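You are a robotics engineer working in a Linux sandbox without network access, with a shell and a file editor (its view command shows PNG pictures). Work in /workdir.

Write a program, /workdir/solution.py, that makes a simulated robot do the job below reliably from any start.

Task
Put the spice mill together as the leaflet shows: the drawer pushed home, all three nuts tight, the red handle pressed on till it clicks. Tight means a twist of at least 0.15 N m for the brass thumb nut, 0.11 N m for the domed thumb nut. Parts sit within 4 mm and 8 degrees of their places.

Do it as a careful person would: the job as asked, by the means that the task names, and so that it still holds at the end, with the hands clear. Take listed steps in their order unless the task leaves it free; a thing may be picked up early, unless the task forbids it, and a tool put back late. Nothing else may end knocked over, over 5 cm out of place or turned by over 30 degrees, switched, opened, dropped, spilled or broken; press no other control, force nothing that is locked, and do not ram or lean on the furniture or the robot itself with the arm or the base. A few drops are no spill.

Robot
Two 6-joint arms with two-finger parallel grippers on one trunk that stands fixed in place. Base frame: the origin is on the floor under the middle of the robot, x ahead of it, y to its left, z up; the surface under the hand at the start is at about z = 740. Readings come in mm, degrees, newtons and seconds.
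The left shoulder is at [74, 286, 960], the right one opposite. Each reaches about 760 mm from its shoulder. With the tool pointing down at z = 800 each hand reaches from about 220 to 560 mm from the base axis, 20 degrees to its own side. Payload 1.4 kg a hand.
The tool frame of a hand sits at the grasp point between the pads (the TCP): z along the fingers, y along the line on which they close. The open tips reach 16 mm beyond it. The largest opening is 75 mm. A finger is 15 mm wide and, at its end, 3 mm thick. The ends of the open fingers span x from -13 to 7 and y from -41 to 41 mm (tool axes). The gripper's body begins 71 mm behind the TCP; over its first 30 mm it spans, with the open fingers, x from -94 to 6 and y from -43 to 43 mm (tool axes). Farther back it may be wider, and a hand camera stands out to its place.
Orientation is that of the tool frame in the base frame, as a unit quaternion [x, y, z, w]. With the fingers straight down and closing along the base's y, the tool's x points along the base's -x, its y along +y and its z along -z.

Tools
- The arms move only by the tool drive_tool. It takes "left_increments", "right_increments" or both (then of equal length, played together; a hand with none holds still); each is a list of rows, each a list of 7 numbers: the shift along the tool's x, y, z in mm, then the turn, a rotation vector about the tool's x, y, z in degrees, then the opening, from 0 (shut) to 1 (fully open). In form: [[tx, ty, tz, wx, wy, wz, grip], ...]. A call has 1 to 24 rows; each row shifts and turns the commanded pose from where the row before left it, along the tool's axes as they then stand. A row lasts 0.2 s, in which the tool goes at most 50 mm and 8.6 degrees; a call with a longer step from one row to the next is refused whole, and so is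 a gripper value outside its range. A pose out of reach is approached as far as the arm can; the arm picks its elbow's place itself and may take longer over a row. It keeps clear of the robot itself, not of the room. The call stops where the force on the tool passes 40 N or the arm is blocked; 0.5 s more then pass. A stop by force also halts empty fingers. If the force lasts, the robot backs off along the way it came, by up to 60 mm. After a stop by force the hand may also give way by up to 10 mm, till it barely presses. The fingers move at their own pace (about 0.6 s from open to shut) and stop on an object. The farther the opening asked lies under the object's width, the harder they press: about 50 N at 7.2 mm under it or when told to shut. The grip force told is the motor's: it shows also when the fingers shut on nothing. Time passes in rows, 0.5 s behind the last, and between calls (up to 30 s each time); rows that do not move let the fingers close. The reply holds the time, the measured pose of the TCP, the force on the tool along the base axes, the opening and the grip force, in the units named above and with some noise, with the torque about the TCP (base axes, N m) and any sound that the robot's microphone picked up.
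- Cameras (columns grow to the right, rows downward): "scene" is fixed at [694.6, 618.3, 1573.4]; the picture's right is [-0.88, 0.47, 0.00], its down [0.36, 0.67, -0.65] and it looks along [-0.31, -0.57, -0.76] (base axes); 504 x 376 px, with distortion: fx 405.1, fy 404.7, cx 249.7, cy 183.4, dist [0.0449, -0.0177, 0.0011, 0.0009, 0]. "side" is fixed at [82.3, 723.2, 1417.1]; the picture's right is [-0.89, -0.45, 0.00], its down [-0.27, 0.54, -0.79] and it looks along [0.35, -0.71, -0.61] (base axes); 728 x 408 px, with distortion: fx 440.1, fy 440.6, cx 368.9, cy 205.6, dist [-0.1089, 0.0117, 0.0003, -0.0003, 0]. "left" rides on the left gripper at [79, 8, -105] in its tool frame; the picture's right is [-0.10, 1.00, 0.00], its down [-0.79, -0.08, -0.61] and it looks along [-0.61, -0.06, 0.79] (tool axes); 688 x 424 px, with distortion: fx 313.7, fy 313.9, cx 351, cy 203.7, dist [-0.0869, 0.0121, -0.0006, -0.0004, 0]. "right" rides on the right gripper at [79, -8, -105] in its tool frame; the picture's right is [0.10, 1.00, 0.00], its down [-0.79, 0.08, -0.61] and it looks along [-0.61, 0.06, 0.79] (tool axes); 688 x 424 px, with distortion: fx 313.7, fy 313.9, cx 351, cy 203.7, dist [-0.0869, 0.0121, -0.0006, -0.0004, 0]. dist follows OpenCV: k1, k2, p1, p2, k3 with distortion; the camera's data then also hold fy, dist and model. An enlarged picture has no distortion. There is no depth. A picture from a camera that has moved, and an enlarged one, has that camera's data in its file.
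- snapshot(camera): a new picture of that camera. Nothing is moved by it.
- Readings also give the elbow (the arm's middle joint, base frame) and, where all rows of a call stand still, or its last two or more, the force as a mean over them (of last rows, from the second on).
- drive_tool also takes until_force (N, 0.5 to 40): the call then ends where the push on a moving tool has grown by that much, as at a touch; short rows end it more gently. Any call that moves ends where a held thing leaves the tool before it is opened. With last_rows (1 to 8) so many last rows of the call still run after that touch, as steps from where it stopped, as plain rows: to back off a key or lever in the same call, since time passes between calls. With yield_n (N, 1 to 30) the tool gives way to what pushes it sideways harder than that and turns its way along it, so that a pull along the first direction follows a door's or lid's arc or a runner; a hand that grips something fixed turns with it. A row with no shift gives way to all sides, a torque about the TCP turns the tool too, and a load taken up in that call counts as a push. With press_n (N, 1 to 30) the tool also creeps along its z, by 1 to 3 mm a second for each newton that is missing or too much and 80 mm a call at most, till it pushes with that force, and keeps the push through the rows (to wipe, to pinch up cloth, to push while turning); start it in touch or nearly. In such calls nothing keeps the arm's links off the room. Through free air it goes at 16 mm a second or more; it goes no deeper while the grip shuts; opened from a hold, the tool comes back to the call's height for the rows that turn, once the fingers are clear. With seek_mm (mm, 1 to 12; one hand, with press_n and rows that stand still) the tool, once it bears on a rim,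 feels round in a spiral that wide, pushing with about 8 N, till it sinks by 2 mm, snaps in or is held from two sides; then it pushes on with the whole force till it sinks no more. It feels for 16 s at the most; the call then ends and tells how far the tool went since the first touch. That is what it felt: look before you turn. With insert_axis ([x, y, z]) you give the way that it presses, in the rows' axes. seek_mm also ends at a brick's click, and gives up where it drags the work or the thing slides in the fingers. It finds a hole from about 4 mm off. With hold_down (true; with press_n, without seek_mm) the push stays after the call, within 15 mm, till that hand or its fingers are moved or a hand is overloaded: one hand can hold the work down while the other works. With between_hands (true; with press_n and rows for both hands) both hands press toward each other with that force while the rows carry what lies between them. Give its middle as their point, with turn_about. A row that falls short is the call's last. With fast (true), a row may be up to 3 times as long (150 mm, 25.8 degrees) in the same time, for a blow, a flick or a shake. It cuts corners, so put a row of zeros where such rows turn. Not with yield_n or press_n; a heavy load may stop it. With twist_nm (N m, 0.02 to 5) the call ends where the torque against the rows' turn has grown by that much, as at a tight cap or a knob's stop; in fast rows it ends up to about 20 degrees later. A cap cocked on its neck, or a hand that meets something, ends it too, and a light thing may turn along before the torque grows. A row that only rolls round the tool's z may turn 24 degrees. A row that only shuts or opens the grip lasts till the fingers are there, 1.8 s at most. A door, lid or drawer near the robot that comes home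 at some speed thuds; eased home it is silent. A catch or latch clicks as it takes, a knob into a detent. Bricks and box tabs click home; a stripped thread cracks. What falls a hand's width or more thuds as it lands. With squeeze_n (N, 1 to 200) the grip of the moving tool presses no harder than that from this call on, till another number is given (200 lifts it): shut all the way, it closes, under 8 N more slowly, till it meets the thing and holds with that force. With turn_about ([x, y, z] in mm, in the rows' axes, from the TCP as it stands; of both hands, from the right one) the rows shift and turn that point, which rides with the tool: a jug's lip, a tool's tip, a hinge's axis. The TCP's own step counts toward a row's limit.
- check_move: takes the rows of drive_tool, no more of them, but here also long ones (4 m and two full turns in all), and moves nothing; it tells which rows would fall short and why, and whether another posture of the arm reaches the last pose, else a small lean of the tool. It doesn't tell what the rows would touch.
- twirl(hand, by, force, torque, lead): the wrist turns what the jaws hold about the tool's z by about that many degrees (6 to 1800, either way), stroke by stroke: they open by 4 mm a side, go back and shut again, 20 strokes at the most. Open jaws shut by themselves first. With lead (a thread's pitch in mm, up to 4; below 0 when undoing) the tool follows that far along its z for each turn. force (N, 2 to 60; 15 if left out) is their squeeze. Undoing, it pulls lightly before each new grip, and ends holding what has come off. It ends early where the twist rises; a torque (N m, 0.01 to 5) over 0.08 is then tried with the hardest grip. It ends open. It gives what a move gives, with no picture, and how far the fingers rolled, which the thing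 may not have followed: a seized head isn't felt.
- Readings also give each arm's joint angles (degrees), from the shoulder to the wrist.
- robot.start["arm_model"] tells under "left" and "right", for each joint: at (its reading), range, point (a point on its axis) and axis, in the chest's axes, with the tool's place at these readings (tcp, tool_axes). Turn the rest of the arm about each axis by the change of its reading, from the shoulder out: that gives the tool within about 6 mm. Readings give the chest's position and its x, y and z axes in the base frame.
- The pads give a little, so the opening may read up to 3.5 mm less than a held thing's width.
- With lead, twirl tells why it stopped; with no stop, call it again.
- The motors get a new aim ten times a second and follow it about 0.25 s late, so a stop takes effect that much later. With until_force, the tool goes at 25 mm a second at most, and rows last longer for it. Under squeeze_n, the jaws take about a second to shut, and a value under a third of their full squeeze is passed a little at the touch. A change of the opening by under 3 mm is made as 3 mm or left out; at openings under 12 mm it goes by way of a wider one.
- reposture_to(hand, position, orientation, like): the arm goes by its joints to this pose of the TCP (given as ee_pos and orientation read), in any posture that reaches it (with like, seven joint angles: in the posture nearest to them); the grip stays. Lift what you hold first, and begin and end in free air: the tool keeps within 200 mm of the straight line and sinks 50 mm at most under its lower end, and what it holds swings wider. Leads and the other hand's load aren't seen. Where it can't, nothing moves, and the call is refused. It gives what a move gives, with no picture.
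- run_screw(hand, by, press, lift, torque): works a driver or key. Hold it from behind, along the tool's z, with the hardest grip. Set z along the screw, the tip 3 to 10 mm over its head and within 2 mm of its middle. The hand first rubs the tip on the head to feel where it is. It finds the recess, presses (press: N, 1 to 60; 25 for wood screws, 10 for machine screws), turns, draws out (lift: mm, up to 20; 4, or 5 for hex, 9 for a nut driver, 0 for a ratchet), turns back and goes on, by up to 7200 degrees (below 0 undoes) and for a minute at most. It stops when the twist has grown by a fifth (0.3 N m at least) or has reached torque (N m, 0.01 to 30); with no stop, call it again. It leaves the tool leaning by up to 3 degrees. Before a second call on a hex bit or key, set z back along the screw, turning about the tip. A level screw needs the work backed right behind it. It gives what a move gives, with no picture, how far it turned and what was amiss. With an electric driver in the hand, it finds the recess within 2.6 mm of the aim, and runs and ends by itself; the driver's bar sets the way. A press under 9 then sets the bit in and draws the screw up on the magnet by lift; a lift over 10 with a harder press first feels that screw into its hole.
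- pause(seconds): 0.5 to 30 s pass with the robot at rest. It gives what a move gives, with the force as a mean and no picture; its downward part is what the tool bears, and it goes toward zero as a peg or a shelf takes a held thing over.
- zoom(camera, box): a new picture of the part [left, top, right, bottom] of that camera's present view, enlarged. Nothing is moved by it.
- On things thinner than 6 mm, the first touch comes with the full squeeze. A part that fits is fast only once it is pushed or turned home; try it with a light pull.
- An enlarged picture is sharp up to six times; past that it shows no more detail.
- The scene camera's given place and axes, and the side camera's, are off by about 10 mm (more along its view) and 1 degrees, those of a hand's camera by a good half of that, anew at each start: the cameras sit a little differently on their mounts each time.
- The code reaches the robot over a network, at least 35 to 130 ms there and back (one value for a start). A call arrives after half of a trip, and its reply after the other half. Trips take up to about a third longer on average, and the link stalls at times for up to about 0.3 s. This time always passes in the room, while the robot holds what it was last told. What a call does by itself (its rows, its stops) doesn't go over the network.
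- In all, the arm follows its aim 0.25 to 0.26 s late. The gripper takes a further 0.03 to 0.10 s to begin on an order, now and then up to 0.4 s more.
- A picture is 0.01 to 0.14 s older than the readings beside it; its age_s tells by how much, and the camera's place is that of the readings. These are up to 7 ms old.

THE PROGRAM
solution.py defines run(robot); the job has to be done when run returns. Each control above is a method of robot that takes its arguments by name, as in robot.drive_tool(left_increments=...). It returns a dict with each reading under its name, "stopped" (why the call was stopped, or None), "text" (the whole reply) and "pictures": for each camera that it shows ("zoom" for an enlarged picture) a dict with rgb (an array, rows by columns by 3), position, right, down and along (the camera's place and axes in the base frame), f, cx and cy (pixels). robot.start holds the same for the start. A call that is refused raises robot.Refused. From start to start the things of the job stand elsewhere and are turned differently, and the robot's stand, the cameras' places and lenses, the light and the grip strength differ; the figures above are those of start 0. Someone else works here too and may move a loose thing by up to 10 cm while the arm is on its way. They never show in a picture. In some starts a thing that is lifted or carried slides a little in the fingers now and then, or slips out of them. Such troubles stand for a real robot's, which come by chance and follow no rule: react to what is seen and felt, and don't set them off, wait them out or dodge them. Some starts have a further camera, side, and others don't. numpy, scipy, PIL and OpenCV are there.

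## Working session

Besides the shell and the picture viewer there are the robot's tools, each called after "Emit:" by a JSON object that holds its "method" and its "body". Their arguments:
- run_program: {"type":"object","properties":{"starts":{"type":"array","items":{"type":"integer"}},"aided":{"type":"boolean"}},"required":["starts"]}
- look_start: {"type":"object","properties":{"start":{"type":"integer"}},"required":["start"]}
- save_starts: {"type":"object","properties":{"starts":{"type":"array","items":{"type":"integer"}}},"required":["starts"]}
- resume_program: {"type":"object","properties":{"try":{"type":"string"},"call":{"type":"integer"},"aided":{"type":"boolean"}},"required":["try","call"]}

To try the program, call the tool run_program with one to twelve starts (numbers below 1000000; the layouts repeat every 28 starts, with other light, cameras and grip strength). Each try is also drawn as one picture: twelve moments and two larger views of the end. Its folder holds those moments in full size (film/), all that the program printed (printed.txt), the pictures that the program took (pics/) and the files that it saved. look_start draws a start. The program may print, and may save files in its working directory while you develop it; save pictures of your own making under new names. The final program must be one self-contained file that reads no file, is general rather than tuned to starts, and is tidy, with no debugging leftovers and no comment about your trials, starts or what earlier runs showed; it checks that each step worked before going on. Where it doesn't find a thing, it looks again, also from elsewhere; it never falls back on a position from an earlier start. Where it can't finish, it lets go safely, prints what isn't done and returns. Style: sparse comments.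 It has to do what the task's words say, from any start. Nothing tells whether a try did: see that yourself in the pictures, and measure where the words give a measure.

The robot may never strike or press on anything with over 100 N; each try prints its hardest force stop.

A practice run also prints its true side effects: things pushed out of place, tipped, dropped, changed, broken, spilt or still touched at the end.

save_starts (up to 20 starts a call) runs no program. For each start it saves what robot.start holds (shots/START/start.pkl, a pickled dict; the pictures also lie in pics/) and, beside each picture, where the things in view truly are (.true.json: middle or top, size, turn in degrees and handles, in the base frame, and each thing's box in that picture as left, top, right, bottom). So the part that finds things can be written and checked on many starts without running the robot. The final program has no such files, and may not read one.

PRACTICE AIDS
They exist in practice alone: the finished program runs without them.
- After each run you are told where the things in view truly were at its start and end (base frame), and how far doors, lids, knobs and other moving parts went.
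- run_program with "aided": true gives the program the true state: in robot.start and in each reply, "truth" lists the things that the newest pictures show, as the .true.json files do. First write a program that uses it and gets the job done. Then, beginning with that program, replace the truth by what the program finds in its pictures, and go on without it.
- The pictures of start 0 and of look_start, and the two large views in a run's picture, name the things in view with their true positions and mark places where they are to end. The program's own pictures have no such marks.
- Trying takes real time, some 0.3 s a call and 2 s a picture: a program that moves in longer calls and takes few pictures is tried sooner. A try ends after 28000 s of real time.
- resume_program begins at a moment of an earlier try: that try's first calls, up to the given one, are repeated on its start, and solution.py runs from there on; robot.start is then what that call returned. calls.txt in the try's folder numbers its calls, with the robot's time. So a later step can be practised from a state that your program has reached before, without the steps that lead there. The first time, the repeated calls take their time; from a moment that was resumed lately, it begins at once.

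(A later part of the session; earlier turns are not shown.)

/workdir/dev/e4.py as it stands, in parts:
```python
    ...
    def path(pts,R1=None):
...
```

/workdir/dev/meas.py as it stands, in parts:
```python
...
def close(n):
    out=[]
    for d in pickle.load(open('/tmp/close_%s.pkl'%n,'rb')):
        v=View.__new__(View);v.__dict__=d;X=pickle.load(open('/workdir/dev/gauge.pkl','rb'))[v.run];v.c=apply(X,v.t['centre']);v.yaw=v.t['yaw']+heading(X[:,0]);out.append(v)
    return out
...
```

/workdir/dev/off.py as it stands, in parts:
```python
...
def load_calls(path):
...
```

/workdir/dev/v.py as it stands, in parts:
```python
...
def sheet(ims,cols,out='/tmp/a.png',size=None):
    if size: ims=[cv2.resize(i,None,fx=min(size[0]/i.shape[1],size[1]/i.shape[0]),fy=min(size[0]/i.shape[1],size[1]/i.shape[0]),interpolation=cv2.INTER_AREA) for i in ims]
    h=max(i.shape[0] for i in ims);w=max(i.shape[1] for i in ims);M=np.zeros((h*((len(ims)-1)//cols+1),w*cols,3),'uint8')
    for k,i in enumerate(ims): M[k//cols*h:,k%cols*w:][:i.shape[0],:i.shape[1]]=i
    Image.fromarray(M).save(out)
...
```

```bash
cd /workdir; cat src/e_bench.py src/f_sight.py
```

```text
# ---------------------------------------------------------------- the bench and the ways across it

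Option = collections.namedtuple('Option', 'cost hand grip tool pose')
HOVER = 42.0
REGRASP = 5.0
NOTHING = np.zeros((0, 3))


def holders(green, cream):
    """Meshes of the pegs, the cup and the rests that are fixed to the boards."""
    pegs = [lathe([(0, 0), (7, 0), (7, 8), (2.2, 8), (2.2, 14), (0, 14)], cream @ shift(-110, y), 14) for y in (-20, 40)]
    cup = lathe([(0, 0), (21, 0), (21, 29), (15.5, 29), (15.5, 2), (0, 2)], cream @ shift(100, -105))
    rests = [block((7, 43), (y - 4.5, y + 4.5), (0, 9), T=green) for y in (72.5, 20.5)]
    return [*pegs, cup, block((77, 123), (-128, -82), (0, 5), 4, T=cream), *rests]


def lying(part, spot, yaw):
    """Pose of a round part on its side, with its top towards yaw."""
    return standing(spot + UP * part.radius, yaw) @ turn(y=90) @ shift(z=-part.height / 2)


def cheapest(takes, puts):
    """The cheapest pair of a way to take a part and a way to put it that share their grip."""
    return min(((takes[key].cost + puts[key].cost, takes[key], puts[key]) for key in takes if key in puts),
               key=lambda pair: pair[0], default=(np.inf, None, None))


class Bench:
    """Knows where everything stands and where there is room for the hands."""

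    def __init__(self, robot):
        self.hands = [Hand(robot, name) for name in ('left', 'right')]
        self.hands[0].other, self.hands[1].other = self.hands[::-1]
        self.parts = make_parts()
        self.body = self.parts['body']
        self.body.seat = np.eye(4)
        self.boards, self.holders, self.fixed = [], [], NOTHING
        self.reserved = self.blocked = self.clutter = NOTHING
        self.tours, self.troubles = 0, (Trouble, robot.Refused)

    def set_boards(self, green, cream):
        """Takes the poses of the boards' tops. The leaflet leans behind them and the table ends before them."""
        self.boards, self.holders = [green, cream], holders(green, cream)
        self.centre = (green[:3, 3] + cream[:3, 3]) / 2 * (1, 1, 0) + TABLE * UP
        side = np.linspace(-150, 150, 61)
        edge = np.array([p for s in side for e in (-150, 150) for p in ((s, e, 0), (e, s, 0))])
        leaflet = [self.centre + (168 + 0.56 * z, y, z) for z in range(0, 270, 9) for y in range(-216, 217, 9)]
        self.fixed = np.vstack([*(apply(T, edge) for T in self.boards), *map(surface_points, self.holders), leaflet])

    def homes(self, part):
        """Where a part lies if it is in its holder."""
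        green, cream = self.boards
        return {'spindle': [cream @ shift(100, -105, 2)], 'crank': [green @ shift(25, 90.5, 9) @ turn(z=-90)],
                'washer': [cream @ shift(-110, y, 8) for y in (-20, 40)]}.get(part.name.split()[-1], [])

    def floor(self, P):
        on_board = sum((np.maximum(np.abs((P - T[:3, 3]) @ T[:3, :2]) - 130, 0) ** 2) @ (1, 1) < 400 for T in self.boards)
        return TABLE + 10 * np.minimum(on_board, 1)

    def placed(self, *but):
        """The parts whose place is known and that no hand holds."""
        return [p for p in self.parts.values() if p.pose is not None and p not in but and all(h.part is not p for h in self.hands)]

    def mill(self):
        return [part for part in self.parts.values() if part.seat is not None]

    def set_mill(self, pose):
        for part in self.mill():
            part.pose = pose @ part.seat

    def lose(self, part, last):
        part.last = last
        for gone in self.mill() if part is self.body else [part]:
            gone.pose = None

    def safe_height(self):
        """Above this the hands are clear of the parts whose place is not known."""
        tops = [part.height + (0 if part.seat is None else part.seat[2, 3]) for part in self.parts.values() if part.pose is None]
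        return TABLE + 40 + max(tops, default=-np.inf)

    def cloud(self, *but):
        return np.vstack([self.fixed, self.clutter, self.blocked, *(apply(part.pose, part.cloud) for part in self.placed(*but))])

    def gap(self, tool, cloud, shut, opened):
        """Room between the gripper and its surroundings. The finger tips may come close to the table."""
        corners, back = apply(tool, gripper_corners(opened)), inv(moved(tool, 3 * UP))
        x, y, z = P = back[:3, :3] @ cloud.T + back[:3, 3:]
        P = P.compress((np.abs(x + 15) < 140) & (np.abs(y) < np.where(z > -115, 70, 110)) & (np.abs(z + 105) < 145), axis=1)
        above = corners[:, 2] - self.floor(corners)
        above[8:16] *= 6 if above[8:16].min() > 0 else 1
        return min(above.min(), gripper_distance(P, shut, opened))

    def travel(self, hand, goal):
        """Moves a hand by the lowest way that is free."""
        start, end, hand.trim = hand.goal, hand.reach(goal), np.zeros(6)
        cloud, widths = self.cloud(), sorted((hand.width, hand.width if hand.part else hand.grip * 75))
        tree = cKDTree(cloud)

        def room(tool):
            gap = self.gap(tool, cloud, *widths)
            if hand.part:
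                P = apply(tool @ hand.load, hand.part.cloud[::len(hand.part.cloud) // 300 + 1])
                gap = min(gap, (P[:, 2] - self.floor(P)).min(), tree.query(P, distance_upper_bound=30)[0].min() - 2)
            return gap

        ends = [(tool[:3, 3], room(tool)) for tool in (hand.pose_at(start), goal)]
        best = (-np.inf, None)
        lowest = max(self.safe_height(), 830 * (norm(ends[0][0] - ends[1][0]) > 120))
        for height in (lowest, *(height for height in (830, 860, 895, 930, 970, 1015, 1060) if height > lowest)):
            path = [start, hand.ascent(start, height)[-1], hand.ascent(end, height)[-1], end]
            spare = 0.0
            for tool in map(hand.pose_at, hand.steps(path, 14)):
                need = min(15, *(0.6 * gap - 1 + 0.08 * norm(tool[:3, 3] - at) for at, gap in ends))
                spare = min(spare, room(tool) - need)
                if spare < best[0]:
                    break
            best = max(best, (spare, path), key=lambda way: way[0])
            if spare >= 0:
                break
        note('tight way', best[0], np.array([g for _, g in ends]), ' < '.join(f.name for f in _tb.extract_stack()[-2:-5:-1])) if best[0] < -2 else 0
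        if best[0] < -12:
            raise Trouble('there is no free way for the %s hand' % hand.name)
        hand.swing(best[1][1:])

    def park(self, hand):
        rest = pointing((250, -hand.kin.sign * 440, 990), -hand.kin.sign * 20)
        if norm(hand.pose[:3, 3] - rest[:3, 3]) > 40:
            self.travel(hand, rest)

    def use(self, hand):
        self.park(hand.other)

    def options(self, part, poses, away=HOVER * UP, leans=None, tip=0.0, grips=None):
        """For each hand and kind of grip, the best way to hold a part at one of the poses and to move it away.
        With tip, a part held from the side may stand that far askew."""
        reachable, found = [], {}
        for pose, (number, grip) in itertools.product(poses, enumerate(grips or part.grips)):
            if leans is not None and grip.lean not in leans:
                continue
            if tip and abs(grip.lean) > 45:
                heel = pose @ turn(z=heading(grip.pose[:3, 1]) - 90)
                pose = moved(heel @ turn(y=np.sign(grip.lean) * tip) @ inv(heel) @ pose, UP * part.radius * np.sin(np.radians(tip)))
            tool = pose @ grip.pose
            if abs(tool[2, 1]) > 0.32 or tool[2, 2] > 0.05:
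                continue
            for hand in self.hands:
                slack = hand.slack(moved(tool, away))
                if slack > 2 and (slack := min(slack, hand.slack(tool))) > 2:
                    cost = 5 / slack + (angle(tool[:3, 2], -UP) / 45) ** 2 + 20 * tool[2, 1] ** 2 + abs(hand.angles(tool)[5]) / 300
                    reachable.append(((hand.name, grip.lean if part.spin else number), Option(cost, hand, grip, tool, pose)))
        cloud = self.cloud(part)
        cloud = cloud[np.linalg.norm(cloud - poses[0][:3, 3], axis=1) < 330]
        for key, option in sorted(reachable, key=lambda item: item[1].cost):
            if key in found and found[key].cost < option.cost + 0.25:
                continue
            width = option.grip.width
            gap = gripper_distance(apply(inv(option.grip.pose), part.cloud).T, width + 12, width + 12) + 3
            for share in (0, 0.25, 0.55, 1):
                if gap > 2.5:
                    gap = min(gap, self.gap(moved(option.tool, away * share), cloud, width, width + 12))
            cost = option.cost + 12 / max(gap, 1) ** 1.5
            if gap > 2.5 and (key not in found or cost < found[key].cost):
                found[key] = option._replace(cost=cost)
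        return found

    def spots(self, part, things):
        """Free, level places for a part, in reach of the hands and apart from each other."""
        grid = self.centre + [(x, y, 0) for x in range(-160, 101, 15) for y in range(-450, 451, 15)]
        grid[:, 2] = self.floor(grid)
        size = np.ptp(part.box, axis=0)[:2].max() / 2
        level = np.all([self.floor(grid + (min(size, 35) + 12) * direction(a)) == grid[:, 2] for a in range(0, 360, 30)], axis=0)
        room = things.query(grid[:, :2])[0] - size
        reach = np.array([np.linalg.norm((grid - hand.kin.base)[:, :2], axis=1) for hand in self.hands])
        cost = np.maximum(reach - ((470,), (420,)), 0).T @ (0.1, 0.4) + np.maximum(260 - reach, 0).sum(0) - np.minimum(room, 75)
        found = []
        for k in np.argsort(cost):
            if level[k] and room[k] > (22 if part.spin else 0) and all(norm(grid[k] - spot) > 85 for spot in found):
                found.append(grid[k])
        return found[:6 if part.spin else 4]

    def rests(self, part, avoid):
        """Places and attitudes in which a part can be left: for each, the ways to put it there and to take it again."""
        things = np.vstack([self.cloud(part), *avoid])
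        things = cKDTree(things[things[:, 2] > TABLE + 11, :2])
        found, upright = [], part.pose[2, 2] > 0.7
        if part.name == 'spindle':
            return [(self.options(part, self.homes(part)),) * 2]
        for spot in self.spots(part, things):
            for yaw in (0,) if part.spin else range(0, 360, 30):
                pose = standing(spot, yaw) @ frame(-part.box.mean(0) * (1, 1, 0))
                if things.query(apply(pose, part.cloud)[:, :2])[0].min() > 9:
                    takes = self.options(part, [pose])
                    tipped = {} if upright else self.options(part, [pose], leans=SIDEWAYS, tip=16)
                    found.append(({**{key: o._replace(cost=o.cost + 1.5) for key, o in tipped.items()}, **takes}, takes))
            for yaw in () if upright or not part.spin else range(0, 360, 45):
                takes = self.options(part, [lying(part, spot, yaw)])
                found.append((takes, takes))
        return found

    def attitudes(self, part):
        """The part's pose, in each of the forms that look alike."""
        pose = part.pose
        if part.spin and abs(pose[2, 2]) < 0.7:
            pose = pose @ turn(z=heading(-pose[2, :3]))
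        return [pose, pose @ shift(z=part.height) @ turn(y=180) @ turn(z=180)] if part.flips else [pose]

    def ease(self, part):
        return min((option.cost for option in self.options(part, self.attitudes(part)).values()), default=np.inf)

    def route(self, part, goals):
        """The first move on the best way to one of the goals: how to take the part, how to put it, and whether that is all."""
        here = self.options(part, self.attitudes(part))
        cost, take, put = cheapest(here, goals or {})
        best = (cost, take, put, True)
        if here and cost > REGRASP + 2:
            rests = self.rests(part, [self.reserved] if goals is None else [])
            onward = [cheapest(takes, goals)[0] if goals is not None else cheapest(takes, takes)[0] / 4 for _, takes in rests]
            if goals is not None:
                onward = [min(rest, *(cheapest(takes, puts)[0] + REGRASP + more for (puts, _), more in zip(rests, onward)))
                          for (_, takes), rest in zip(rests, onward)]
            for (puts, _), rest in zip(rests, onward):
                cost, take, put = cheapest(here, puts)
                best = min(best, (cost + REGRASP + rest, take, put, False), key=lambda way: way[0])
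        if best[1] is None or best[0] == np.inf:
            raise Trouble('no grip can move the %s' % part.name)
        return best[1:]


# ---------------------------------------------------------------- looking

SURVEY = ((250, -560, 930, -25, 0), (410, -540, 925, -75, 0), (430, -420, 925, 45, 0), (250, -340, 925, 10, -8), (380, -300, 945, 0, 15),
          (430, -230, 925, -65, 0), (330, -260, 905, 105, 0), (420, -110, 925, 75, 0), (250, -130, 930, 25, 0), (330, -30, 935, -20, 0))
FINGER_ENDS = ((0, -48, -25), (0, 48, -25), (0, -40, 16), (0, 40, 16))


class Lookout(Finder):
    """Keeps the poses of the parts up to date."""

    def tour(self, hand, raised=0):
        """Takes a hand's camera over its half of the table, picture by picture."""
        self.use(hand)
        side, cloud = hand.kin.sign, self.cloud()
        for x, y, z, yaw, lean in SURVEY:
            y = y if side > 0 else -y - 50 * (y < -400) - 50 * (y < -500)
            angles = hand.reach(pointing((x, y, z), side * yaw, lean))
            for angles in hand.ascent(angles, 1050):
                tool = hand.pose_at(angles)
                if tool[2, 3] > max(z + raised - 1, self.safe_height()) and self.gap(tool, cloud, 0, 75) > 20:
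                    self.travel(hand, tool)
                    yield hand.look()
                    break

    def survey(self):
        """Looks over the table, calibrates the arms on the pictures and finds everything in them."""
        views, mounted = [], []
        for hand in self.hands[::-1]:
            hand.fingers(75)
            for count, view in enumerate(self.tour(hand)):
                views.append(view)
                if count > 2 and hand not in mounted and find_mount(hand, hand.look(apply(hand.pose, FINGER_ENDS))):
                    mounted.append(hand)
        if len(mounted) < 2:
            raise Trouble('a hand camera does not show its fingers')
        calibrate(self.hands, [view.hand.locate(view) for view in views])
        dump(self, 'calibrated')
        for part, candidates in self.find_all(views).items():
            self.confirm(part, candidates)
        for part in self.parts.values():
            if part.pose is None:
                self.search(part)

    def vantages(self, points, distance, *but):
        """Free hands and their poses for a clear view of some points, the best first and each from another side."""
        point, points = points.mean(0), points[::len(points) // 60 + 1]
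        cloud, meshes, lowest, found = self.cloud(), self.near(point, *but), self.safe_height(), []
        for hand, yaw, lean, far in itertools.product(self.hands, range(0, 360, 30), (0, 18, 34), (1, 1.3, 1.7, 2.2)):
            tool = pointing(point, yaw, lean)
            tool = moved(tool, point - apply(tool @ hand.camera, unit((0, -0.3, 1)) * distance * far))
            if hand.part is None and tool[2, 3] > lowest and hand.slack(tool) > 4:
                shows = 1 - hidden((tool @ hand.camera)[:3, 3], points, meshes).mean() if meshes else 1
                found.append((far + lean / 100 + norm(tool[:3, 3] - hand.pose[:3, 3]) / 1000 - 1.5 * np.log(shows + 0.01), yaw, hand, tool))
        taken = []
        for _, yaw, hand, tool in sorted(found, key=score):
            if all(abs(wrap(yaw - other)) > 45 for other in taken) and self.gap(tool, cloud, 0, 75) > 15:
                taken.append(yaw)
                yield hand, tool

    def views_of(self, points, count, distance, *but, pad=None):
        """Pictures of some points from several sides, enlarged round them if a margin is given."""
        views = []
        for hand, tool in list(itertools.islice(self.vantages(points, distance, *but), count)):
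            self.use(hand)
            self.travel(hand, tool)
            views.append(hand.look(points, pad) if pad else hand.look())
        if not views:
            raise Trouble('a place is out of the cameras\' sight')
        return views

    def examine(self, part, views, reach):
        """How well enlarged pictures show a loose part at or near its pose, and its pose in them."""
        found = [self.adjust(part, views, part.pose, 5)]
        if found[0][0] < 0.5:
            found.append(self.identify(part, views, part.middle, reach))
        seen, pose = max(found, key=score)
        note('examine', part.name, np.array([f[0] for f in found]), apply(pose, part.box.mean(0)), apply(pose, part.box.mean(0)) - part.middle, pose[2, 2])
        DEBUG(views[-1], [(part.shape, pose)], 'examine %s %.2f' % (part.name, seen))
        return seen, pose

    def confirm(self, part, candidates):
        """Takes a close look at the likely places of a part until one is certain. Tells whether the part was found."""
        found = [(0.24, None)]
        for seen, part.pose in candidates[:4]:
            if seen > SURE:
                found.append((seen, part.pose))
            elif not self.overlaps(part, part.pose):
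                views = self.views_of(apply(part.pose, part.cloud), 2, 170 + part.radius, part, pad=18)
                found.append(self.examine(part, views, 10))
            if found[-1][0] > 0.38:
                break
        part.pose = max(found, key=score)[1]
        if part is self.body and part.pose is not None:
            self.set_mill(level(part.pose, TABLE))
        return part.pose is not None

    def search(self, part):
        """Looks for a part round the place where it was last seen, and then all over the table. Tells whether it was found."""
        if part.last is not None:
            views = self.views_of(np.array([np.r_[part.last[:2], TABLE + 20] + 60 * direction(a) for a in AROUND]), 4, 290)
            part.last = None
            if self.confirm(part, self.candidates(part, views, Chart(views))):
                return True
        self.tours += 1
        views = [view for hand in self.hands if hand.part is None for view in self.tour(hand, self.tours % 2 * 24)]
        return self.confirm(part, self.candidates(part, views, Chart(views)))

    def find(self, part):
        if part.pose is None and not self.search(part):
            raise Trouble('the %s is nowhere to be seen' % part.name)

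    def inspect(self, hand, part):
        """Looks at a loose part from where the hand is and corrects its pose."""
        seen, pose = self.examine(part, [hand.look(part.corners(part.pose), 16)], 12)
        if seen < 0.27:
            self.lose(part, part.middle)
            raise Trouble('the %s is not where it was' % part.name)
        part.pose = pose

    def sight_mill(self, view, spread=4.0, but=None):
        """Corrects the mill's pose from a picture."""
        mill, found = [part for part in self.mill() if part is not but], []
        self.set_mill(level(self.body.pose @ shift(z=75), TABLE))
        for size in (spread, 10.0):
            found.append(refit([part.mesh for part in mill], [view], self.body.pose @ shift(z=75), (size, size, 0.8, 0.3, 0.3, size * 0.7),
                               self.near(self.body.middle, *mill), 3 * (size > 2)))
            if found[0][0] > 0.45:
                break
        seen, motion = max(found, key=score)
        note('mill', np.array([f[0] for f in found]), (motion @ self.body.pose)[:3, 3] - self.body.pose[:3, 3], rotvec(motion))
        DEBUG(view, [(Shape(*[p.mesh for p in mill]), motion)], 'mill %.2f' % seen) if seen < 0.45 else 0
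        if seen < 0.3:
            self.lose(self.body, self.body.middle)
            raise Trouble('the mill is not where it was')
        self.set_mill(motion @ self.body.pose)

    def sight_load(self, hand, view, spread=1.0):
        """Corrects the held part's pose in the fingers from a picture."""
        part, found = hand.part, []
        for size in (spread, 3.5):
            found.append(refit([part.shape.at(view.tool @ hand.load)], [view], view.tool @ shift(z=11),
                               (1.5 * size, 0.4, 1.5 * size, 0.8, 3 * size, 0.8 if part.spin else 2),
                               self.near(view.tool[:3, 3], part), 3 * (size > 0.6)))
            if found[0][0] > 0.5:
                break
        seen, motion = max(found, key=score)
        note('load', part.name, np.array([f[0] for f in found]), (lambda c: (c[:3, 3], rotvec(c)))(inv(view.tool @ shift(z=11)) @ motion @ view.tool @ shift(z=11)))
        if seen > 0.25:
            hand.load = inv(view.tool) @ motion @ view.tool @ hand.load

    def sight_on_mill(self, part, views, seat, spread):
        """How well a part shows near a place on the mill, and its pose there."""
        pose = self.body.pose @ seat
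        seen, motion = refit([part.shape.at(pose)], views, self.body.pose @ frame(seat[:3, 3]), spread, self.near(pose[:3, 3], part))
        note('on mill', part.name, seen, (inv(self.body.pose) @ motion @ pose)[:3, 3], rotvec(motion))
        DEBUG(views[-1], [(part.shape, motion @ pose)], 'on mill %s %.2f' % (part.name, seen))
        return seen, inv(self.body.pose) @ motion @ pose

    def measure(self, part, seat, way, hand=None):
        """Looks how far a part stands off its seat on the way by which it goes there. Infinite if it is not on that way."""
        spread, seen, found = (*(0.7 + 2.3 * np.abs(unit(way))), 1.5, 1.5, 2), 0, seat
        if hand:
            view = hand.look(part.corners(self.body.pose @ seat), 30)
            self.sight_mill(view, but=part)
            seen, found = self.sight_on_mill(part, [view], seat, spread)
        if seen < 0.4 or norm((found - seat)[:3, 3]) > 2.2:
            views = self.views_of(apply(self.body.pose @ seat, part.cloud), 2, 180 + part.radius / 2, part, pad=40)
            self.sight_mill(views[-1], but=part)
            seats = [frame(share * way) @ seat for share in np.linspace(0, 1, int(norm(way) / 9) + 2)]
            seen, found = max((self.sight_on_mill(part, views, guess, spread) for guess in seats), key=score)
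        return (found - seat)[:3, 3] @ unit(way) if seen > 0.25 else np.inf

    def sight_crank(self, view):
        """Finds which way the crank points and how far it droops."""
        crank, handle = self.parts['crank'], self.parts['handle']
        self.sight_mill(view, but=crank)
        found = [(0.0, None)]
        for yaw in sorted(range(-180, 180, 10), key=abs):
            if max(found, key=score)[0] < 0.55:
                seat = turn(z=yaw) @ crank.seat
                seen, motion = refit([crank.shape.at(self.body.pose @ seat)], [view], self.body.pose @ seat @ shift(z=5), (0.5, 0.5, 0.7, 1, 2.5, 4),
                                     self.near(crank.middle, crank, handle), 2)
                found.append((seen, inv(self.body.pose) @ motion @ self.body.pose @ seat))
        seen, seat = max(found, key=score)
        note('crank', seen, heading(seat[:3, 0]), seat[:3, 3], 'droop', np.degrees(-seat[2, 0]), len(found))
        DEBUG(view, [(crank.shape, self.body.pose @ seat)], 'crank %.2f' % seen)
        if seen < 0.3:
            raise Trouble('the crank does not show on the mill')
        if handle.seat is not None:
            handle.seat = seat @ inv(crank.seat) @ handle.seat
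        crank.seat = seat
        self.set_mill(self.body.pose)
```

```bash
cd /workdir; cat dev/q1.py dev/q2.py dev/r3.py dev/full.py dev/dbg.py mk.sh show.sh dm.py; ls runs/031_start33 | head -30
```

```text
import pickle,sys
def calls(run):
    f=open('/workdir/runs/%s/calls.pkl'%run,'rb');C=[]
    while True:
        try: C.append(pickle.load(f))
        except EOFError: return C
if __name__=='__main__':
    C=calls(sys.argv[1]);lo,hi=int(sys.argv[2]),int(sys.argv[3]);names=sys.argv[4:]
    for k,(n,a,r) in enumerate(C):
        if lo<=k<=hi and n in('zoom','snapshot'):
            print(k,[(t['name'][:10],t['yaw'],t.get('tilt'),t.get('centre')) for t in r.get('truth',[]) if any(x in t['name'] for x in names)])
from q1 import *
import numpy as np
exec(open('../src/a_core.py').read())
np.set_printoptions(suppress=True,precision=1,linewidth=200)
run,side,lo,hi=sys.argv[1],sys.argv[2],int(sys.argv[3]),int(sys.argv[4])
C=calls(run);S=C[0][2]
kin=Kinematics(S['arm_model'][side],np.array(S['chest position']))
rd=lambda r:frame(r[side+'_ee_pos'],quaternion_matrix(r[side+'_orientation']))
aim=rd(S)
for k,(n,a,r) in enumerate(C):
    if n!='drive_tool': continue
    for row in a.get(side+'_increments',[]): aim=aim@twist(np.array(row[:6]))
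    if r['stopped']: aim=rd(r)
    if lo<=k<=hi and side+'_increments' in a:
        A=kin.inverse(aim)
        print(k,aim[:3,3],(rd(r)-aim)[:3,3],A,A is not None and kin.inverse(rd(r))-A,r[side+'_contact_force'],[l for l in r['text'].split('\n') if not l.startswith(('time','left','right','chest'))])
def run(robot):
    robot=_LOG[1]=Recorder(robot); B=resumed(robot,'028_start1',16)
    try:
        part, (left, right) = B.parts['domed nut'], B.hands
        B.view_crank()
        B.hold_crank(right, 22)
        strokes = B.strokes(part, (0, 0, 164.8), [left], (42, 50, 60), 60, 0.01)
        B.straddle(strokes)
        for P in (22,30):
            right.press(P);note('P',P,right.force,right.width,(right.pose[:3,3]))
            strokes.take();left.drive(strokes.arc(0, strokes.span,6));strokes.back()
            TELL(B,left)
            for tw in (0.2,0.16,0.13,0.11,0.09):
                strokes.take();a=strokes.torque
                left.drive(strokes.arc(0, strokes.span,6),twist_nm=tw);st=bool(left.reply['stopped'])
                note('stroke',tw,st,strokes.turned,a,strokes.torque)
                strokes.back()
                if st: break
            TELL(B,left)
        left.rise(25);B.blocked=NOTHING;B.park(left);right.press(0);B.let_go(right,34,30)
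        dump(B,17)
        B.work(18)
    except Exception: note(_tb.format_exc());print('CRASH')
def run(robot):
    _pk.dump(dict(robot.start),open('start.pkl','wb'))
    robot=_LOG[1]=Recorder(robot)
    try: Assembler(robot).work()
    except Exception: note(_tb.format_exc());print('CRASH')
import os as _os, traceback as _tb, sys as _sys
_N=[0]
def DEBUG(view,items,text):
    im=view.rgb.copy()
    for n,(shape,T) in enumerate(items):
        try: e=Edges(view,shape,T,[s.at(t) for m,(s,t) in enumerate(items) if m!=n],spacing=7,most=1000)
        except Exception: continue
        for u in e.uv: cv2.circle(im,tuple(int(v) for v in np.round(u*16)),14,[(0,255,0),(255,0,255),(0,255,255)][n%3],-1,cv2.LINE_AA,4)
    c=_LOG[1].calls if _LOG[1] else 0
    cv2.putText(im,'%d %s'%(c,text),(3,18),0,.7,(255,255,0),2,cv2.LINE_AA)
    _N[0]+=1;cv2.imwrite('d%04d_%03d.jpg'%(c,_N[0]),im[...,::-1])
def WHERE():
    return ' < '.join('%s:%d'%(f.name,f.lineno) for f in _tb.extract_tb(_sys.exc_info()[2])[::-1][:6])
def TELL(B,hand):
    if not _LOG[1] or not _LOG[1].truth: return
    p=B.parts['domed nut'];hand.look(p.corners(p.pose),90)
    T={t['name'][:6]:t for t in _LOG[1].truth}
    if 'domed ' in T and 'burr s' in T: note('rel',wrap(T['domed ']['yaw']-T['burr s']['yaw']),'spindle',T['burr s']['yaw'],[(t['yaw'],t['tilt']) for n,t in T.items() if n in ('iron c','wooden')])
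def dump(B,tag):
    S={'hands':[{k:(v.name if k=='part' and v else v._replace(hand=None,grip=tuple(v.grip))[:] if k=='taken' and v else v) for k,v in vars(h).items() if k not in('robot','reply','kin','lens','other')} for h in B.hands],
       'parts':{n:{k:v for k,v in vars(p).items() if k in('pose','seat','last')} for n,p in B.parts.items()},'boards':B.boards,'more':{k:getattr(B,k) for k in('reserved','clutter','tours','blocked')},'calls':_LOG[1].calls}
    _pk.dump(S,open('state_%s.pkl'%tag,'wb'));note('=== state',tag,'cpu %.0f'%_time.process_time())
def restore(B,path):
    S=_pk.load(open(path,'rb'))
    for h,v in zip(B.hands,S['hands']):
        vars(h).update(v);h.part=h.part and B.parts[h.part];h.taken=h.taken and Option(h.taken[0],h,Grip(*h.taken[2]),*h.taken[3:])
    for n,v in S['parts'].items(): vars(B.parts[n]).update(v)
    if S['boards']: B.set_boards(*S['boards'])
    vars(B).update(S['more']);_LOG[1].calls=S['calls']
def resumed(robot,run,tag):
    class S: start=_pk.load(open('/workdir/runs/%s/start.pkl'%run,'rb'));Refused=robot.Refused
    B=Assembler(S)
    for h in B.hands: h.robot,h.reply=robot,robot.start
    restore(B,f'/workdir/runs/{run}/state_{tag}.pkl');return B
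#!/bin/sh
cd /workdir; cat src/*.py dev/rec.py dev/aid.py dev/dbg.py dev/$1.py > solution.py; python3 -m py_compile solution.py
#!/bin/sh
# show.sh run [pattern to leave out]
grep -v -E "${2:-NOTHING}" /workdir/runs/$1/out.txt | sed 's/trim.*//; s/stopped in row/STOP/; s/(\(right\|left\) hand).*measured one//' | cut -c1-190
import sys,glob,os,numpy as np,cv2
# dm.py run lo hi [cols]: debug pictures and plain ones between two calls
r,lo,hi=sys.argv[1],int(sys.argv[2]),int(sys.argv[3]);cols=int(sys.argv[4]) if len(sys.argv)>4 else 3
D={}
sys.path.insert(0,'dev');from off import load_calls
import pickle
base=int(sys.argv[5]) if len(sys.argv)>5 else None
for k,(n,a,x) in enumerate(load_calls('runs/'+r)):
    if base is not None and k and x.get('pictures'): D[k+base]=[p['file'] for p in x['pictures'].values()]
for f in sorted(glob.glob(f'runs/{r}/d*.jpg')):
    k=int(os.path.basename(f)[1:5]);D[k]=[x for x in D.get(k,[]) if x.endswith('jpg')]+[f]
fs=[f for k in sorted(D) if lo<=k<=hi for f in D[k]]
w=1500//cols;h=w*424//688
ims=[cv2.resize(cv2.imread(f),(w,h),interpolation=cv2.INTER_AREA) for f in fs]
while len(ims)%cols: ims.append(ims[0]*0)
cv2.imwrite('/tmp/a.png',np.vstack([np.hstack(ims[k:k+cols]) for k in range(0,len(ims),cols)]))
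calls.pkl
calls.txt
d0052_001.jpg
d0057_002.jpg
d0062_003.jpg
d0068_004.jpg
d0113_005.jpg
d0115_006.jpg
d0130_007.jpg
d0145_008.jpg
d0160_009.jpg
d0167_010.jpg
d0171_011.jpg
d0174_012.jpg
d0178_013.jpg
d0183_014.jpg
d0186_015.jpg
d0204_016.jpg
d0212_017.jpg
d0214_018.jpg
d0219_019.jpg
d0223_020.jpg
d0229_021.jpg
d0231_022.jpg
d0249_023.jpg
d0256_024.jpg
d0258_025.jpg
d0264_026.jpg
d0268_027.jpg
d0273_028.jpg
```

```bash
cd /workdir; for s in 28 31 32 33 34 35 36 37 38 39 40 41; do echo "--- $s"; awk '/===== step 1 /,/===== step 2 /' runs/031_start$s/out.txt | grep -E 'slid|pick drawer|TROUBLE' | cut -c1-120 | head -14; done
```

```text
--- 28
[56 113s] TROUBLE Trouble('the right hand was stopped in row 5 (right hand): the held thing left the tool; the commanded
[105 209s] pick drawer right 0 off [ 0.33 -0.36  0.57] width 4.4
[121 236s] pick drawer right 0 off [ 0.84 -1.02  0.54] width 12.5
[127 247s] slid [-95.55  -5.08   5.36]
[133 256s] slid [-92.35  -2.07   4.46]
[134 259s] slid [-41.6   -2.27   2.7 ]
[135 260s] slid [-38.44  -1.61   0.2 ]
--- 31
[86 167s] TROUBLE Trouble('the right hand was stopped in row 22 (right hand): the held thing left the tool; the commande
[182 337s] pick drawer right 0 off [ 0.36 -0.18  0.21] width 12.4
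[183 339s] tight way -2.67 [25.   17.18] slide_drawer < fit_drawer < attempt
[192 359s] slid [-97.22  -5.38   5.21]
[198 368s] slid [-97.09  -4.39   5.46]
[207 386s] slid [-87.34  -0.9    3.15]
[208 388s] slid [-39.67   0.02   2.28]
[209 389s] slid [-38.68  -0.33   0.41]
--- 32
[120 247s] pick drawer right 0 off [-0.42 -1.29  0.11] width 12.2
[132 274s] slid [-94.9   -2.31   5.99]
[141 291s] slid [-87.16  -0.94   4.02]
[142 294s] slid [-39.92   0.26   2.75]
[143 295s] slid [-37.51   0.82   0.57]
--- 33
[150 296s] pick drawer right 0 off [ 1.02  0.06 -0.16] width 4.4
[163 314s] pick drawer right 0 off [ 0.55 -0.51  0.98] width 12.4
[164 316s] tight way -2.75 [25.   17.29] slide_drawer < fit_drawer < attempt
[172 333s] slid [-97.19  -3.85   5.55]
[181 350s] slid [-97.49  -4.48   5.21]
[190 368s] slid [-95.14  -4.78   4.94]
[191 370s] TROUBLE Trouble('the drawer jams') slide_drawer:1967 < fit_drawer:2008 < attempt:2103
[208 396s] pick drawer right 0 off [-1.12 -1.16  0.33] width 12.4
[209 398s] tight way -2.69 [25.   16.75] slide_drawer < fit_drawer < attempt
[217 415s] slid [-95.57  -3.85   5.  ]
[227 435s] slid [-97.17  -3.91   5.54]
[235 450s] slid [-96.43  -3.88   5.33]
[236 452s] TROUBLE Trouble('the drawer jams') slide_drawer:1967 < fit_drawer:2008 < attempt:2103
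[252 475s] pick drawer right 0 off [ 0.61 -1.31  1.85] width 12.4
--- 34
[67 133s] pick drawer right 0 off [-0.62 -0.27 -3.43] width 12.2
[78 157s] slid [-114.98    4.42   13.04]
[88 176s] slid [-110.24    6.73   13.08]
[98 196s] slid [-106.8     6.76   12.2 ]
[99 198s] TROUBLE Trouble('the drawer jams') slide_drawer:1967 < fit_drawer:2008 < attempt:2103
[116 222s] pick drawer right 0 off [-0.25  0.25 -0.31] width 12.3
[127 246s] slid [-106.99    6.59   11.87]
[137 266s] slid [-104.54    8.22   12.07]
[147 286s] slid [-102.56    7.82   12.18]
[148 288s] TROUBLE Trouble('the drawer jams') slide_drawer:1967 < fit_drawer:2008 < attempt:2103
[167 314s] pick drawer right 26 off [-0.05  0.27 -0.23] width 12.3
[178 339s] slid [-107.36  -13.8    11.13]
[188 359s] slid [-105.33  -11.33   12.68]
[198 378s] slid [-104.74  -13.87   15.5 ]
--- 35
[49 99s] TROUBLE Trouble('the second brass nut is not where it was') inspect:1405 < pick:1503 < fetch:1562 < make_room:1
[113 213s] pick drawer right 0 off [ 0.1  -0.59  0.77] width 12.4
[124 237s] slid [-100.5    -2.98    5.96]
[134 257s] slid [-98.92  -3.03   5.69]
[141 269s] slid [-88.69  -0.69   3.62]
[142 272s] slid [-39.75  -0.97   2.74]
[143 272s] slid [-36.86  -0.4    0.17]
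--- 36
[105 213s] pick drawer right 0 off [ 0.03 -0.71 -0.48] width 12.2
[106 215s] tight way -2.32 [25.   17.93] slide_drawer < fit_drawer < attempt
[115 236s] slid [-88.53  -1.34   4.71]
[116 238s] slid [-38.84  -0.51   2.39]
[117 239s] slid [-37.3   -0.3    0.88]
--- 37
[69 129s] pick drawer right 0 off [-0.33 -0.09 -0.11] width 12.4
[70 131s] tight way -2.34 [25.   17.86] slide_drawer < fit_drawer < attempt
[79 151s] slid [-97.35  -3.44   5.87]
[89 171s] slid [-97.42  -2.93   5.38]
[99 191s] slid [-96.94  -4.58   4.61]
[100 192s] TROUBLE Trouble('the drawer jams') slide_drawer:1967 < fit_drawer:2008 < attempt:2103
[120 222s] pick drawer right 0 off [ 0.1  -0.79 -0.44] width 12.4
[121 223s] tight way -2.61 [25.   17.28] slide_drawer < fit_drawer < attempt
[129 241s] slid [-91.14  -2.38   4.4 ]
[130 243s] slid [-42.86  -1.88   2.33]
[131 244s] slid [-40.23  -1.01   0.45]
--- 38
[94 177s] pick drawer right 0 off [ 0.18 -0.92 -0.31] width 12.4
[103 197s] slid [-88.31   1.07   3.25]
[104 200s] slid [-51.3    1.04   3.58]
[111 213s] slid [-86.79   0.97   3.48]
[112 216s] slid [-39.61   0.98   2.56]
[113 216s] slid [-36.84   1.43   0.38]
--- 39
[220 399s] TROUBLE Trouble('the ring burr is not where it was') inspect:1405 < pick:1503 < fetch:1562 < make_room:1941 <
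[268 487s] pick drawer right 10 off [-1.45  0.85 -2.79] width 12.2
[269 489s] tight way -3.04 [25.   16.62] slide_drawer < fit_drawer < attempt
[280 514s] slid [-97.04  -1.25   5.57]
[286 524s] slid [-96.52  -0.82   4.64]
[295 541s] slid [-97.48  -2.29   5.66]
[296 543s] TROUBLE Trouble('the drawer jams') slide_drawer:1967 < fit_drawer:2008 < attempt:2103
[314 570s] pick drawer right 10 off [-0.87 -0.18 -0.37] width 12.2
[324 592s] slid [-98.45  -2.52   5.76]
[334 611s] slid [-96.71  -2.15   5.06]
[344 631s] slid [-98.45  -1.9    5.75]
[345 633s] TROUBLE Trouble('the drawer jams') slide_drawer:1967 < fit_drawer:2008 < attempt:2103
[363 660s] pick drawer right 10 off [-1.17  0.78 -1.38] width 12.2
[375 686s] slid [-97.85  -2.56   5.35]
--- 40
[107 220s] pick drawer right -10 off [-0.28 -0.47  0.59] width 12.2
[118 248s] slid [-95.89  -3.62   5.98]
[127 265s] slid [-95.29  -4.64   4.77]
[134 276s] slid [-96.26  -5.49   6.57]
[135 278s] TROUBLE Trouble('the drawer jams') slide_drawer:1967 < fit_drawer:2008 < attempt:2103
[153 308s] pick drawer right -10 off [-0.11  0.84  0.13] width 12.2
[162 331s] slid [-95.37  -4.22   5.01]
[172 350s] slid [-97.23  -4.77   6.22]
[180 365s] slid [-97.56  -4.43   5.97]
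[181 366s] TROUBLE Trouble('the drawer jams') slide_drawer:1967 < fit_drawer:2008 < attempt:2103
[198 395s] pick drawer right -10 off [-0.29  0.16 -0.68] width 12.2
[208 420s] slid [-97.31  -4.49   5.18]
[218 440s] slid [-96.16  -4.25   5.51]
[228 460s] slid [-99.65  -4.41   7.01]
--- 41
[104 227s] pick drawer right 0 off [ 0.56 -0.38 -0.33] width 4.3
[119 252s] pick drawer right 0 off [0.95 0.27 0.01] width 12.3
[125 261s] slid [-98.18  -2.79   6.23]
[133 276s] slid [-97.22  -4.95   5.2 ]
[138 283s] slid [-96.23  -4.37   5.53]
[139 285s] TROUBLE Trouble('the drawer jams') slide_drawer:1967 < fit_drawer:2008 < attempt:2103
[156 308s] pick drawer right 0 off [-0.18  0.52 -0.26] width 12.3
[165 325s] slid [-95.36  -4.91   5.38]
[175 345s] slid [-90.64  -2.27   4.78]
[176 347s] slid [-41.9   -0.78   2.58]
[177 348s] slid [-38.41  -0.41   0.74]
```

```bash
cd /workdir; awk '/===== step 1 /,/===== step 2 /' runs/031_start33/out.txt | sed -n '/163 314s/,/181 350s/p' | cut -c1-170; cd dev; python3 q1.py 031_start33 163 182 drawer wooden; python3 q2.py 031_start33 right 165 174 | cut -c1-220; cd ..; python3 dm.py 031_start33 165 178 2
```

```text
[163 314s] pick drawer right 0 off [ 0.55 -0.51  0.98] width 12.4
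[164 316s] tight way -2.75 [25.   17.29] slide_drawer < fit_drawer < attempt
[167 323s] load drawer [0.56] (array([ 0.71, -0.09, -0.25]), array([-0.34, -0.24, -0.07]))
[167 323s] mill [0.73] [ 1.35 -0.73 -0.76] [-0.03 -0.23  0.13]
[171 331s] load drawer [0.6] (array([-0.21, -0.1 ,  0.12]), array([-0.03,  0.08,  0.16]))
[171 331s] mill [0.71] [ 0.19  0.04 -0.41] [ 0.02 -0.21 -0.02]
[172 333s] slid [-97.19  -3.85   5.55]
[174 335s] load drawer [0.57] (array([ 0.26,  0.11, -0.16]), array([-0.02, -0.1 , -0.16]))
[174 335s] mill [0.68] [ 2.21  0.54 -0.1 ] [ 0.04 -0.16  1.1 ]
[178 343s] load drawer [0.6] (array([-0.25, -0.11,  0.13]), array([-0.05,  0.14,  0.19]))
[178 343s] mill [0.72] [ 0.89 -0.82 -0.64] [-0.05 -0.26 -0.15]
[181 350s] slid [-97.49  -4.48   5.21]
167 [('wooden mil', -94.0, 0, [508.0, -93.0, 790.0]), ('mill drawe', -94.0, 1, [359.0, -83.0, 779.0])]
171 [('wooden mil', -94.0, 0, [508.0, -93.0, 790.0]), ('mill drawe', -94.0, 0, [366.0, -85.0, 777.0])]
174 [('wooden mil', -93.0, 0, [510.0, -94.0, 790.0]), ('mill drawe', -94.0, 0, [357.0, -83.0, 776.0])]
178 [('wooden mil', -93.0, 0, [510.0, -94.0, 790.0]), ('mill drawe', -93.0, 0, [368.0, -86.0, 777.0])]
165 [311.  -98.3 871.4] [ 1.3 -0.2 -1.7] [ 42.7  21.1 104.3  52.8  -1.2 -35.9] [-0.2  0.5 -0.3 -0.  -0.   0.4] [-1.3, -0.6, -0.8] []
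166 [309.4 -98.1 797. ] [1.8 0.2 0.7] [ 42.9  29.  111.9  37.4  -1.2 -35.4] [-0.3  0.1 -0.3  0.1 -0.1  0.1] [-0.7, 0.3, -0.7] []
168 [320.9 -98.9 797.2] [-0.3  0.9 -2.8] [ 41.9  29.9 110.4  37.4  -0.5 -36.4] [ 0.   0.7 -0.4 -0.  -0.1  0.3] [0.9, -0.4, -0.7] []
169 [319.9 -99.9 797.7] [-1.  -0.3 -3.7] [ 41.9  29.6 110.7  37.4  -0.5 -36.6] [-0.   0.6  0.  -0.3 -0.1  0.4] [-0.2, -0.1, -0.7] []
170 [319.9 -99.7 798.5] [-0.6 -0.3 -2.6] [ 41.9  29.5 110.6  37.6  -0.6 -36.7] [ 0.   0.5 -0.1 -0.1  0.1  0.1] [0.4, 0.0, -1.5] []
172 [ 352.6 -102.8  798. ] [-13.6  -2.   -1. ] [ 38.2  33.7 103.7  40.4  -0.8 -40.4] [ 0.6  0.2  0.2  2.3 -0.8  1.3] [-2.0, 0.6, -0.9] []
173 [310.3 -98.1 799. ] [-1.2  0.1 -2.9] [ 43.   28.2 112.6  36.7  -0.9 -35.7] [ 0.   0.8 -0.4  0.3 -0.2  0.1] [-0.1, -0.1, -2.3] []
```

View /tmp/a.png

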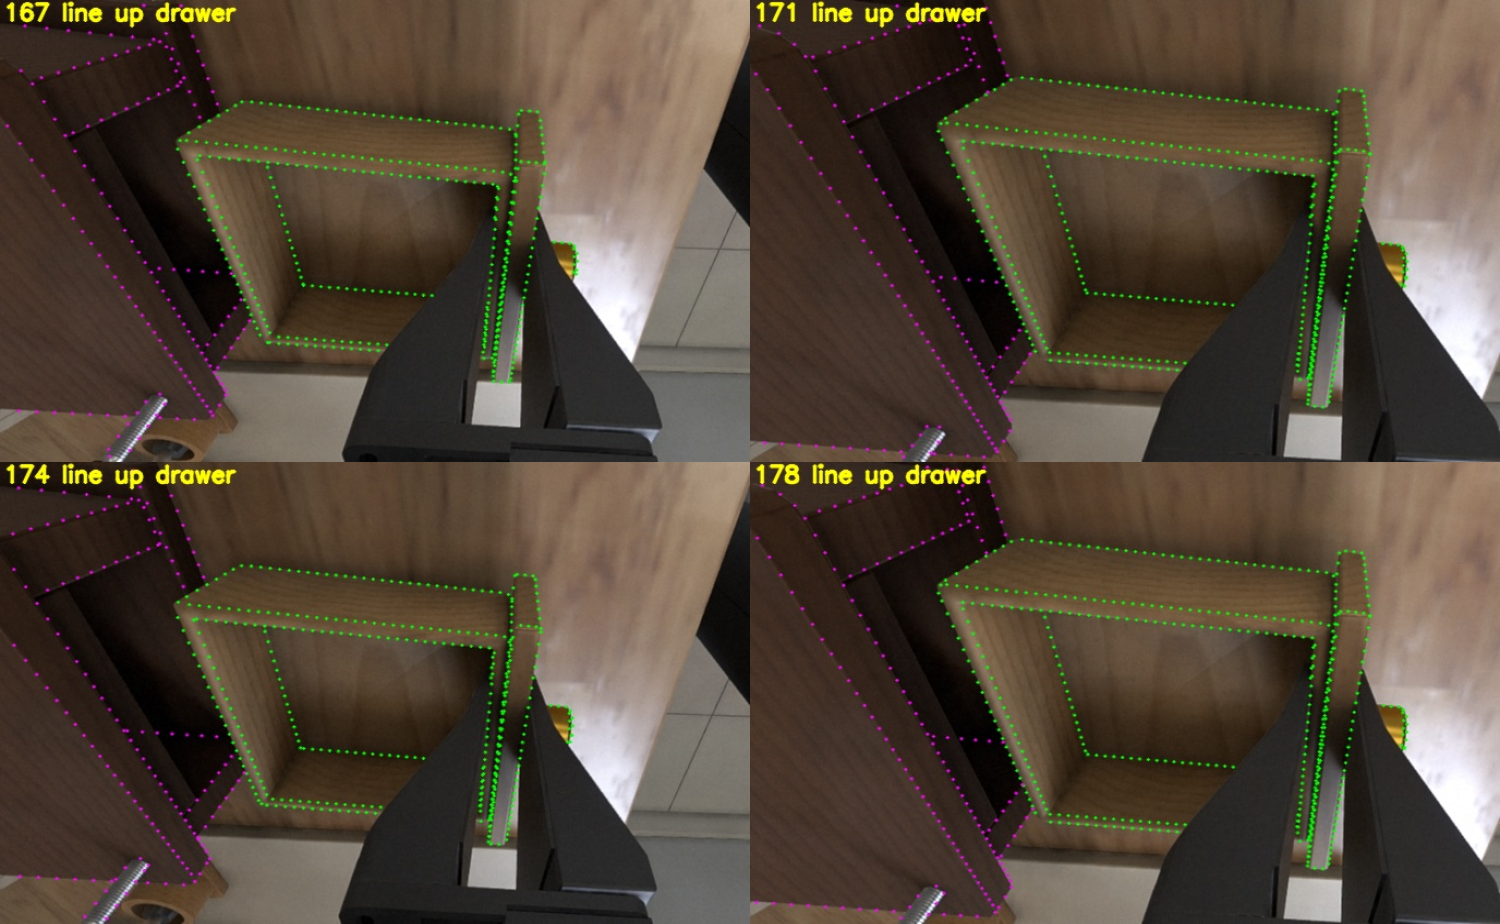

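```bash
cd /workdir; ls runs/031_start35 | grep -v '^d0\|^d1'; ls runs/031_start35/pics | wc -l; cat dev/off.py dev/v.py; grep -n "on mill drawer" runs/031_start3[1567]/out.txt | head
```

```text
calls.pkl
calls.txt
film
film.png
out.txt
pics
printed.txt
solution.py
start.pkl
state_0.pkl
state_1.pkl
state_10.pkl
state_11.pkl
state_12.pkl
state_13.pkl
state_14.pkl
state_15.pkl
state_16.pkl
state_17.pkl
state_18.pkl
state_19.pkl
state_2.pkl
state_20.pkl
state_21.pkl
state_3.pkl
state_4.pkl
state_5.pkl
state_6.pkl
state_7.pkl
state_8.pkl
state_9.pkl
state_calibrated.pkl
324
import pickle,glob,sys,os,time
from PIL import Image
def source(*names):
    return '\n'.join(open(f).read() for f in sorted(glob.glob('/workdir/src/*.py')) if not names or os.path.basename(f)[0] in names)
def load_calls(path):
    f=open(path+'/calls.pkl','rb');C=[]
    while True:
        try: C.append(pickle.load(f))
        except EOFError: break
    files=sorted((x for x in glob.glob(path+'/pics/*.png')),key=lambda x:int(os.path.basename(x).split('_')[0]))
    first=[x for x in files if os.path.basename(x).startswith('000_')];files=[x for x in files if x not in first]
    n=sum(len(r['pictures']) for _,_,r in C[1:]);files=files[len(files)-n:] if len(files)>n else files
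    it=iter(files)
    for k,(name,args,r) in enumerate(C):
        for c,p in r['pictures'].items():
            p['file']=(path+f'/pics/000_{c}.png') if k==0 else next(it,None)
    return C
def with_rgb(r):
    import numpy as np
    r=dict(r);r['pictures']={c:dict(p,rgb=np.array(Image.open(p['file']).convert('RGB')) if os.path.exists(p['file']) else np.zeros((424,688,3),'uint8')) for c,p in r['pictures'].items()};return r
class Fake:
    class Refused(Exception): pass
        s.C=load_calls(path);s.start=with_rgb(s.C[0][2]);s.calls=0;s.now=0
    def __getattr__(s,name):
        def f(**k):
            s.calls+=1
            if s.calls>=len(s.C): raise SystemExit('end of record')
            n,a,r=s.C[s.calls]
            if n!=name: raise SystemExit(f'replay diverged at {s.calls}: {name} vs {n}')
            if 'refused' in r: raise s.Refused(r['refused'])
            s.now=r.get('time',s.now)
            return with_rgb(r)
        return f
from off import *
exec(source())
np.set_printoptions(suppress=True,linewidth=190,precision=2)
def note(*a): print(*a)
RUNS=['/workdir/runs/008_start%d'%k for k in (0,1,3,4,6,7,8,10)]
def load(path,cal=True):
    F=Fake(path);H={n:Hand(F,n) for n in ('left','right')};out=[]
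    if cal:
        c=pickle.load(open(path+'/cal.pkl','rb'))
        for n,h in H.items():
            h.offsets,h.sag,h.tip,h.root,h.camera=c[0][n]
    tag={int(t[0][1:]):t[2:] for t in (l.split() for l in open(path+'/out.txt'))}
    for k,(name,a,r) in enumerate(F.C):
        if name=='drive_tool':
            for h in H.values(): h.reply=r
        if name in('snapshot','zoom'):
            h=H[a['camera']];v=View(list(with_rgb(r)['pictures'].values())[0]);v.hand=h;v.width=h.width;v.reading=v.given@inv(h.nominal);h.locate(v)
            v.tag=' '.join(tag[k]);v.truth=r['truth'];v.run=path.split('start')[-1];out.append(v)
    if cal:
        for v,p in zip([v for v in out if v.tag.startswith('survey')],c[1]): v.hand.locate(v,p)
    return H,out
def draw(view,items,scale=1,text=None,spacing=5,crop=False):
    im=cv2.resize(view.rgb,None,fx=scale,fy=scale,interpolation=cv2.INTER_CUBIC);all=[]
    for n,(shape,T) in enumerate(items):
        e=Edges(view,shape,T,[s.at(t) for m,(s,t) in enumerate(items) if m!=n],spacing=spacing,most=3000)
        for u in (e.uv+.5)*scale-.5: cv2.circle(im,tuple(np.round(u*16).astype(int)),10,[(0,255,0),(255,0,255),(0,255,255)][n%3],-1,cv2.LINE_AA,4);all.append(u)
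    if crop and all:
        a=np.maximum(np.min(all,0)-20,0).astype(int);b=(np.max(all,0)+20).astype(int);im=im[a[1]:b[1],a[0]:b[0]].copy()
    if text: cv2.putText(im,text,(3,14),0,.5,(255,255,0),1,cv2.LINE_AA)
    return im
def sheet(ims,cols,out='/tmp/a.png',size=None):
    if size: ims=[cv2.resize(i,None,fx=min(size[0]/i.shape[1],size[1]/i.shape[0]),fy=min(size[0]/i.shape[1],size[1]/i.shape[0]),interpolation=cv2.INTER_AREA) for i in ims]
    h=max(i.shape[0] for i in ims);w=max(i.shape[1] for i in ims);M=np.zeros((h*((len(ims)-1)//cols+1),w*cols,3),'uint8')
    for k,i in enumerate(ims): M[k//cols*h:,k%cols*w:][:i.shape[0],:i.shape[1]]=i
    Image.fromarray(M).save(out)
def onplane(view,uv,axis,value,F=np.eye(4)):
    C=inv(F)@view.pose;r=view.rays(uv)@C[:3,:3].T
    return C[:3,3]+r*((value-C[axis,3])/r[:,axis])[:,None]
runs/031_start31/out.txt:72:[216 399s] on mill drawer 0.22 [-59.13   0.24  12.27] [0.01 0.39 0.31]
runs/031_start31/out.txt:73:[216 399s] on mill drawer 0.27 [-65.76   0.24  11.64] [-0.41  0.33 -0.02]
runs/031_start31/out.txt:74:[216 399s] on mill drawer 0.19 [-84.19   0.23  11.99] [0.19 0.88 0.76]
runs/031_start31/out.txt:75:[216 399s] on mill drawer 0.31 [-93.5    0.85  10.34] [ 0.34 -3.47  0.67]
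runs/031_start31/out.txt:76:[216 399s] on mill drawer 0.58 [-100.94    1.32    9.64] [ 0.07 -3.71  0.26]
runs/031_start31/out.txt:77:[216 399s] on mill drawer 0.59 [-101.03    1.31    9.6 ] [ 0.13 -3.54  0.29]
runs/031_start31/out.txt:78:[216 399s] on mill drawer 0.59 [-101.06    1.31    9.6 ] [ 0.14 -3.5   0.3 ]
runs/031_start31/out.txt:80:[223 412s] on mill drawer 0.71 [-61.19  -0.71  11.74] [0.97 1.17 1.67]
runs/031_start31/out.txt:479:[937 1745s] on mill drawer 0.64 [-61.96   0.72  12.79] [-0.22 -1.45  0.02]
runs/031_start31/out.txt:480:[937 1745s] on mill drawer 0.64 [-62.04   0.7   12.81] [-0.24 -1.36 -0.01]
```

```bash
cd /workdir; cat > /tmp/x.py <<'E'
import sys;sys.path.insert(0,'/workdir/dev')
from v import *
C=load_calls('/workdir/runs/031_start31')
ims=[]
for k in range(210,226):
    n,a,r=C[k]
    if r.get('pictures') and n!='drive_tool':
        p=list(r['pictures'].values())[0];im=np.array(Image.open(p['file']).convert('RGB')).astype(float)
        im=np.uint8(255*(im/255)**0.55);cv2.putText(im,str(k),(3,20),0,.7,(255,255,0),2);ims.append(im)
C=load_calls('/workdir/runs/031_start33')
n,a,r=C[171];p=list(r['pictures'].values())[0];im=np.array(Image.open(p['file']).convert('RGB')).astype(float);ims.append(np.uint8(255*(im/255)**0.45))
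sheet(ims,2)
E
python3 /tmp/x.py
```

```text
(no output)
```

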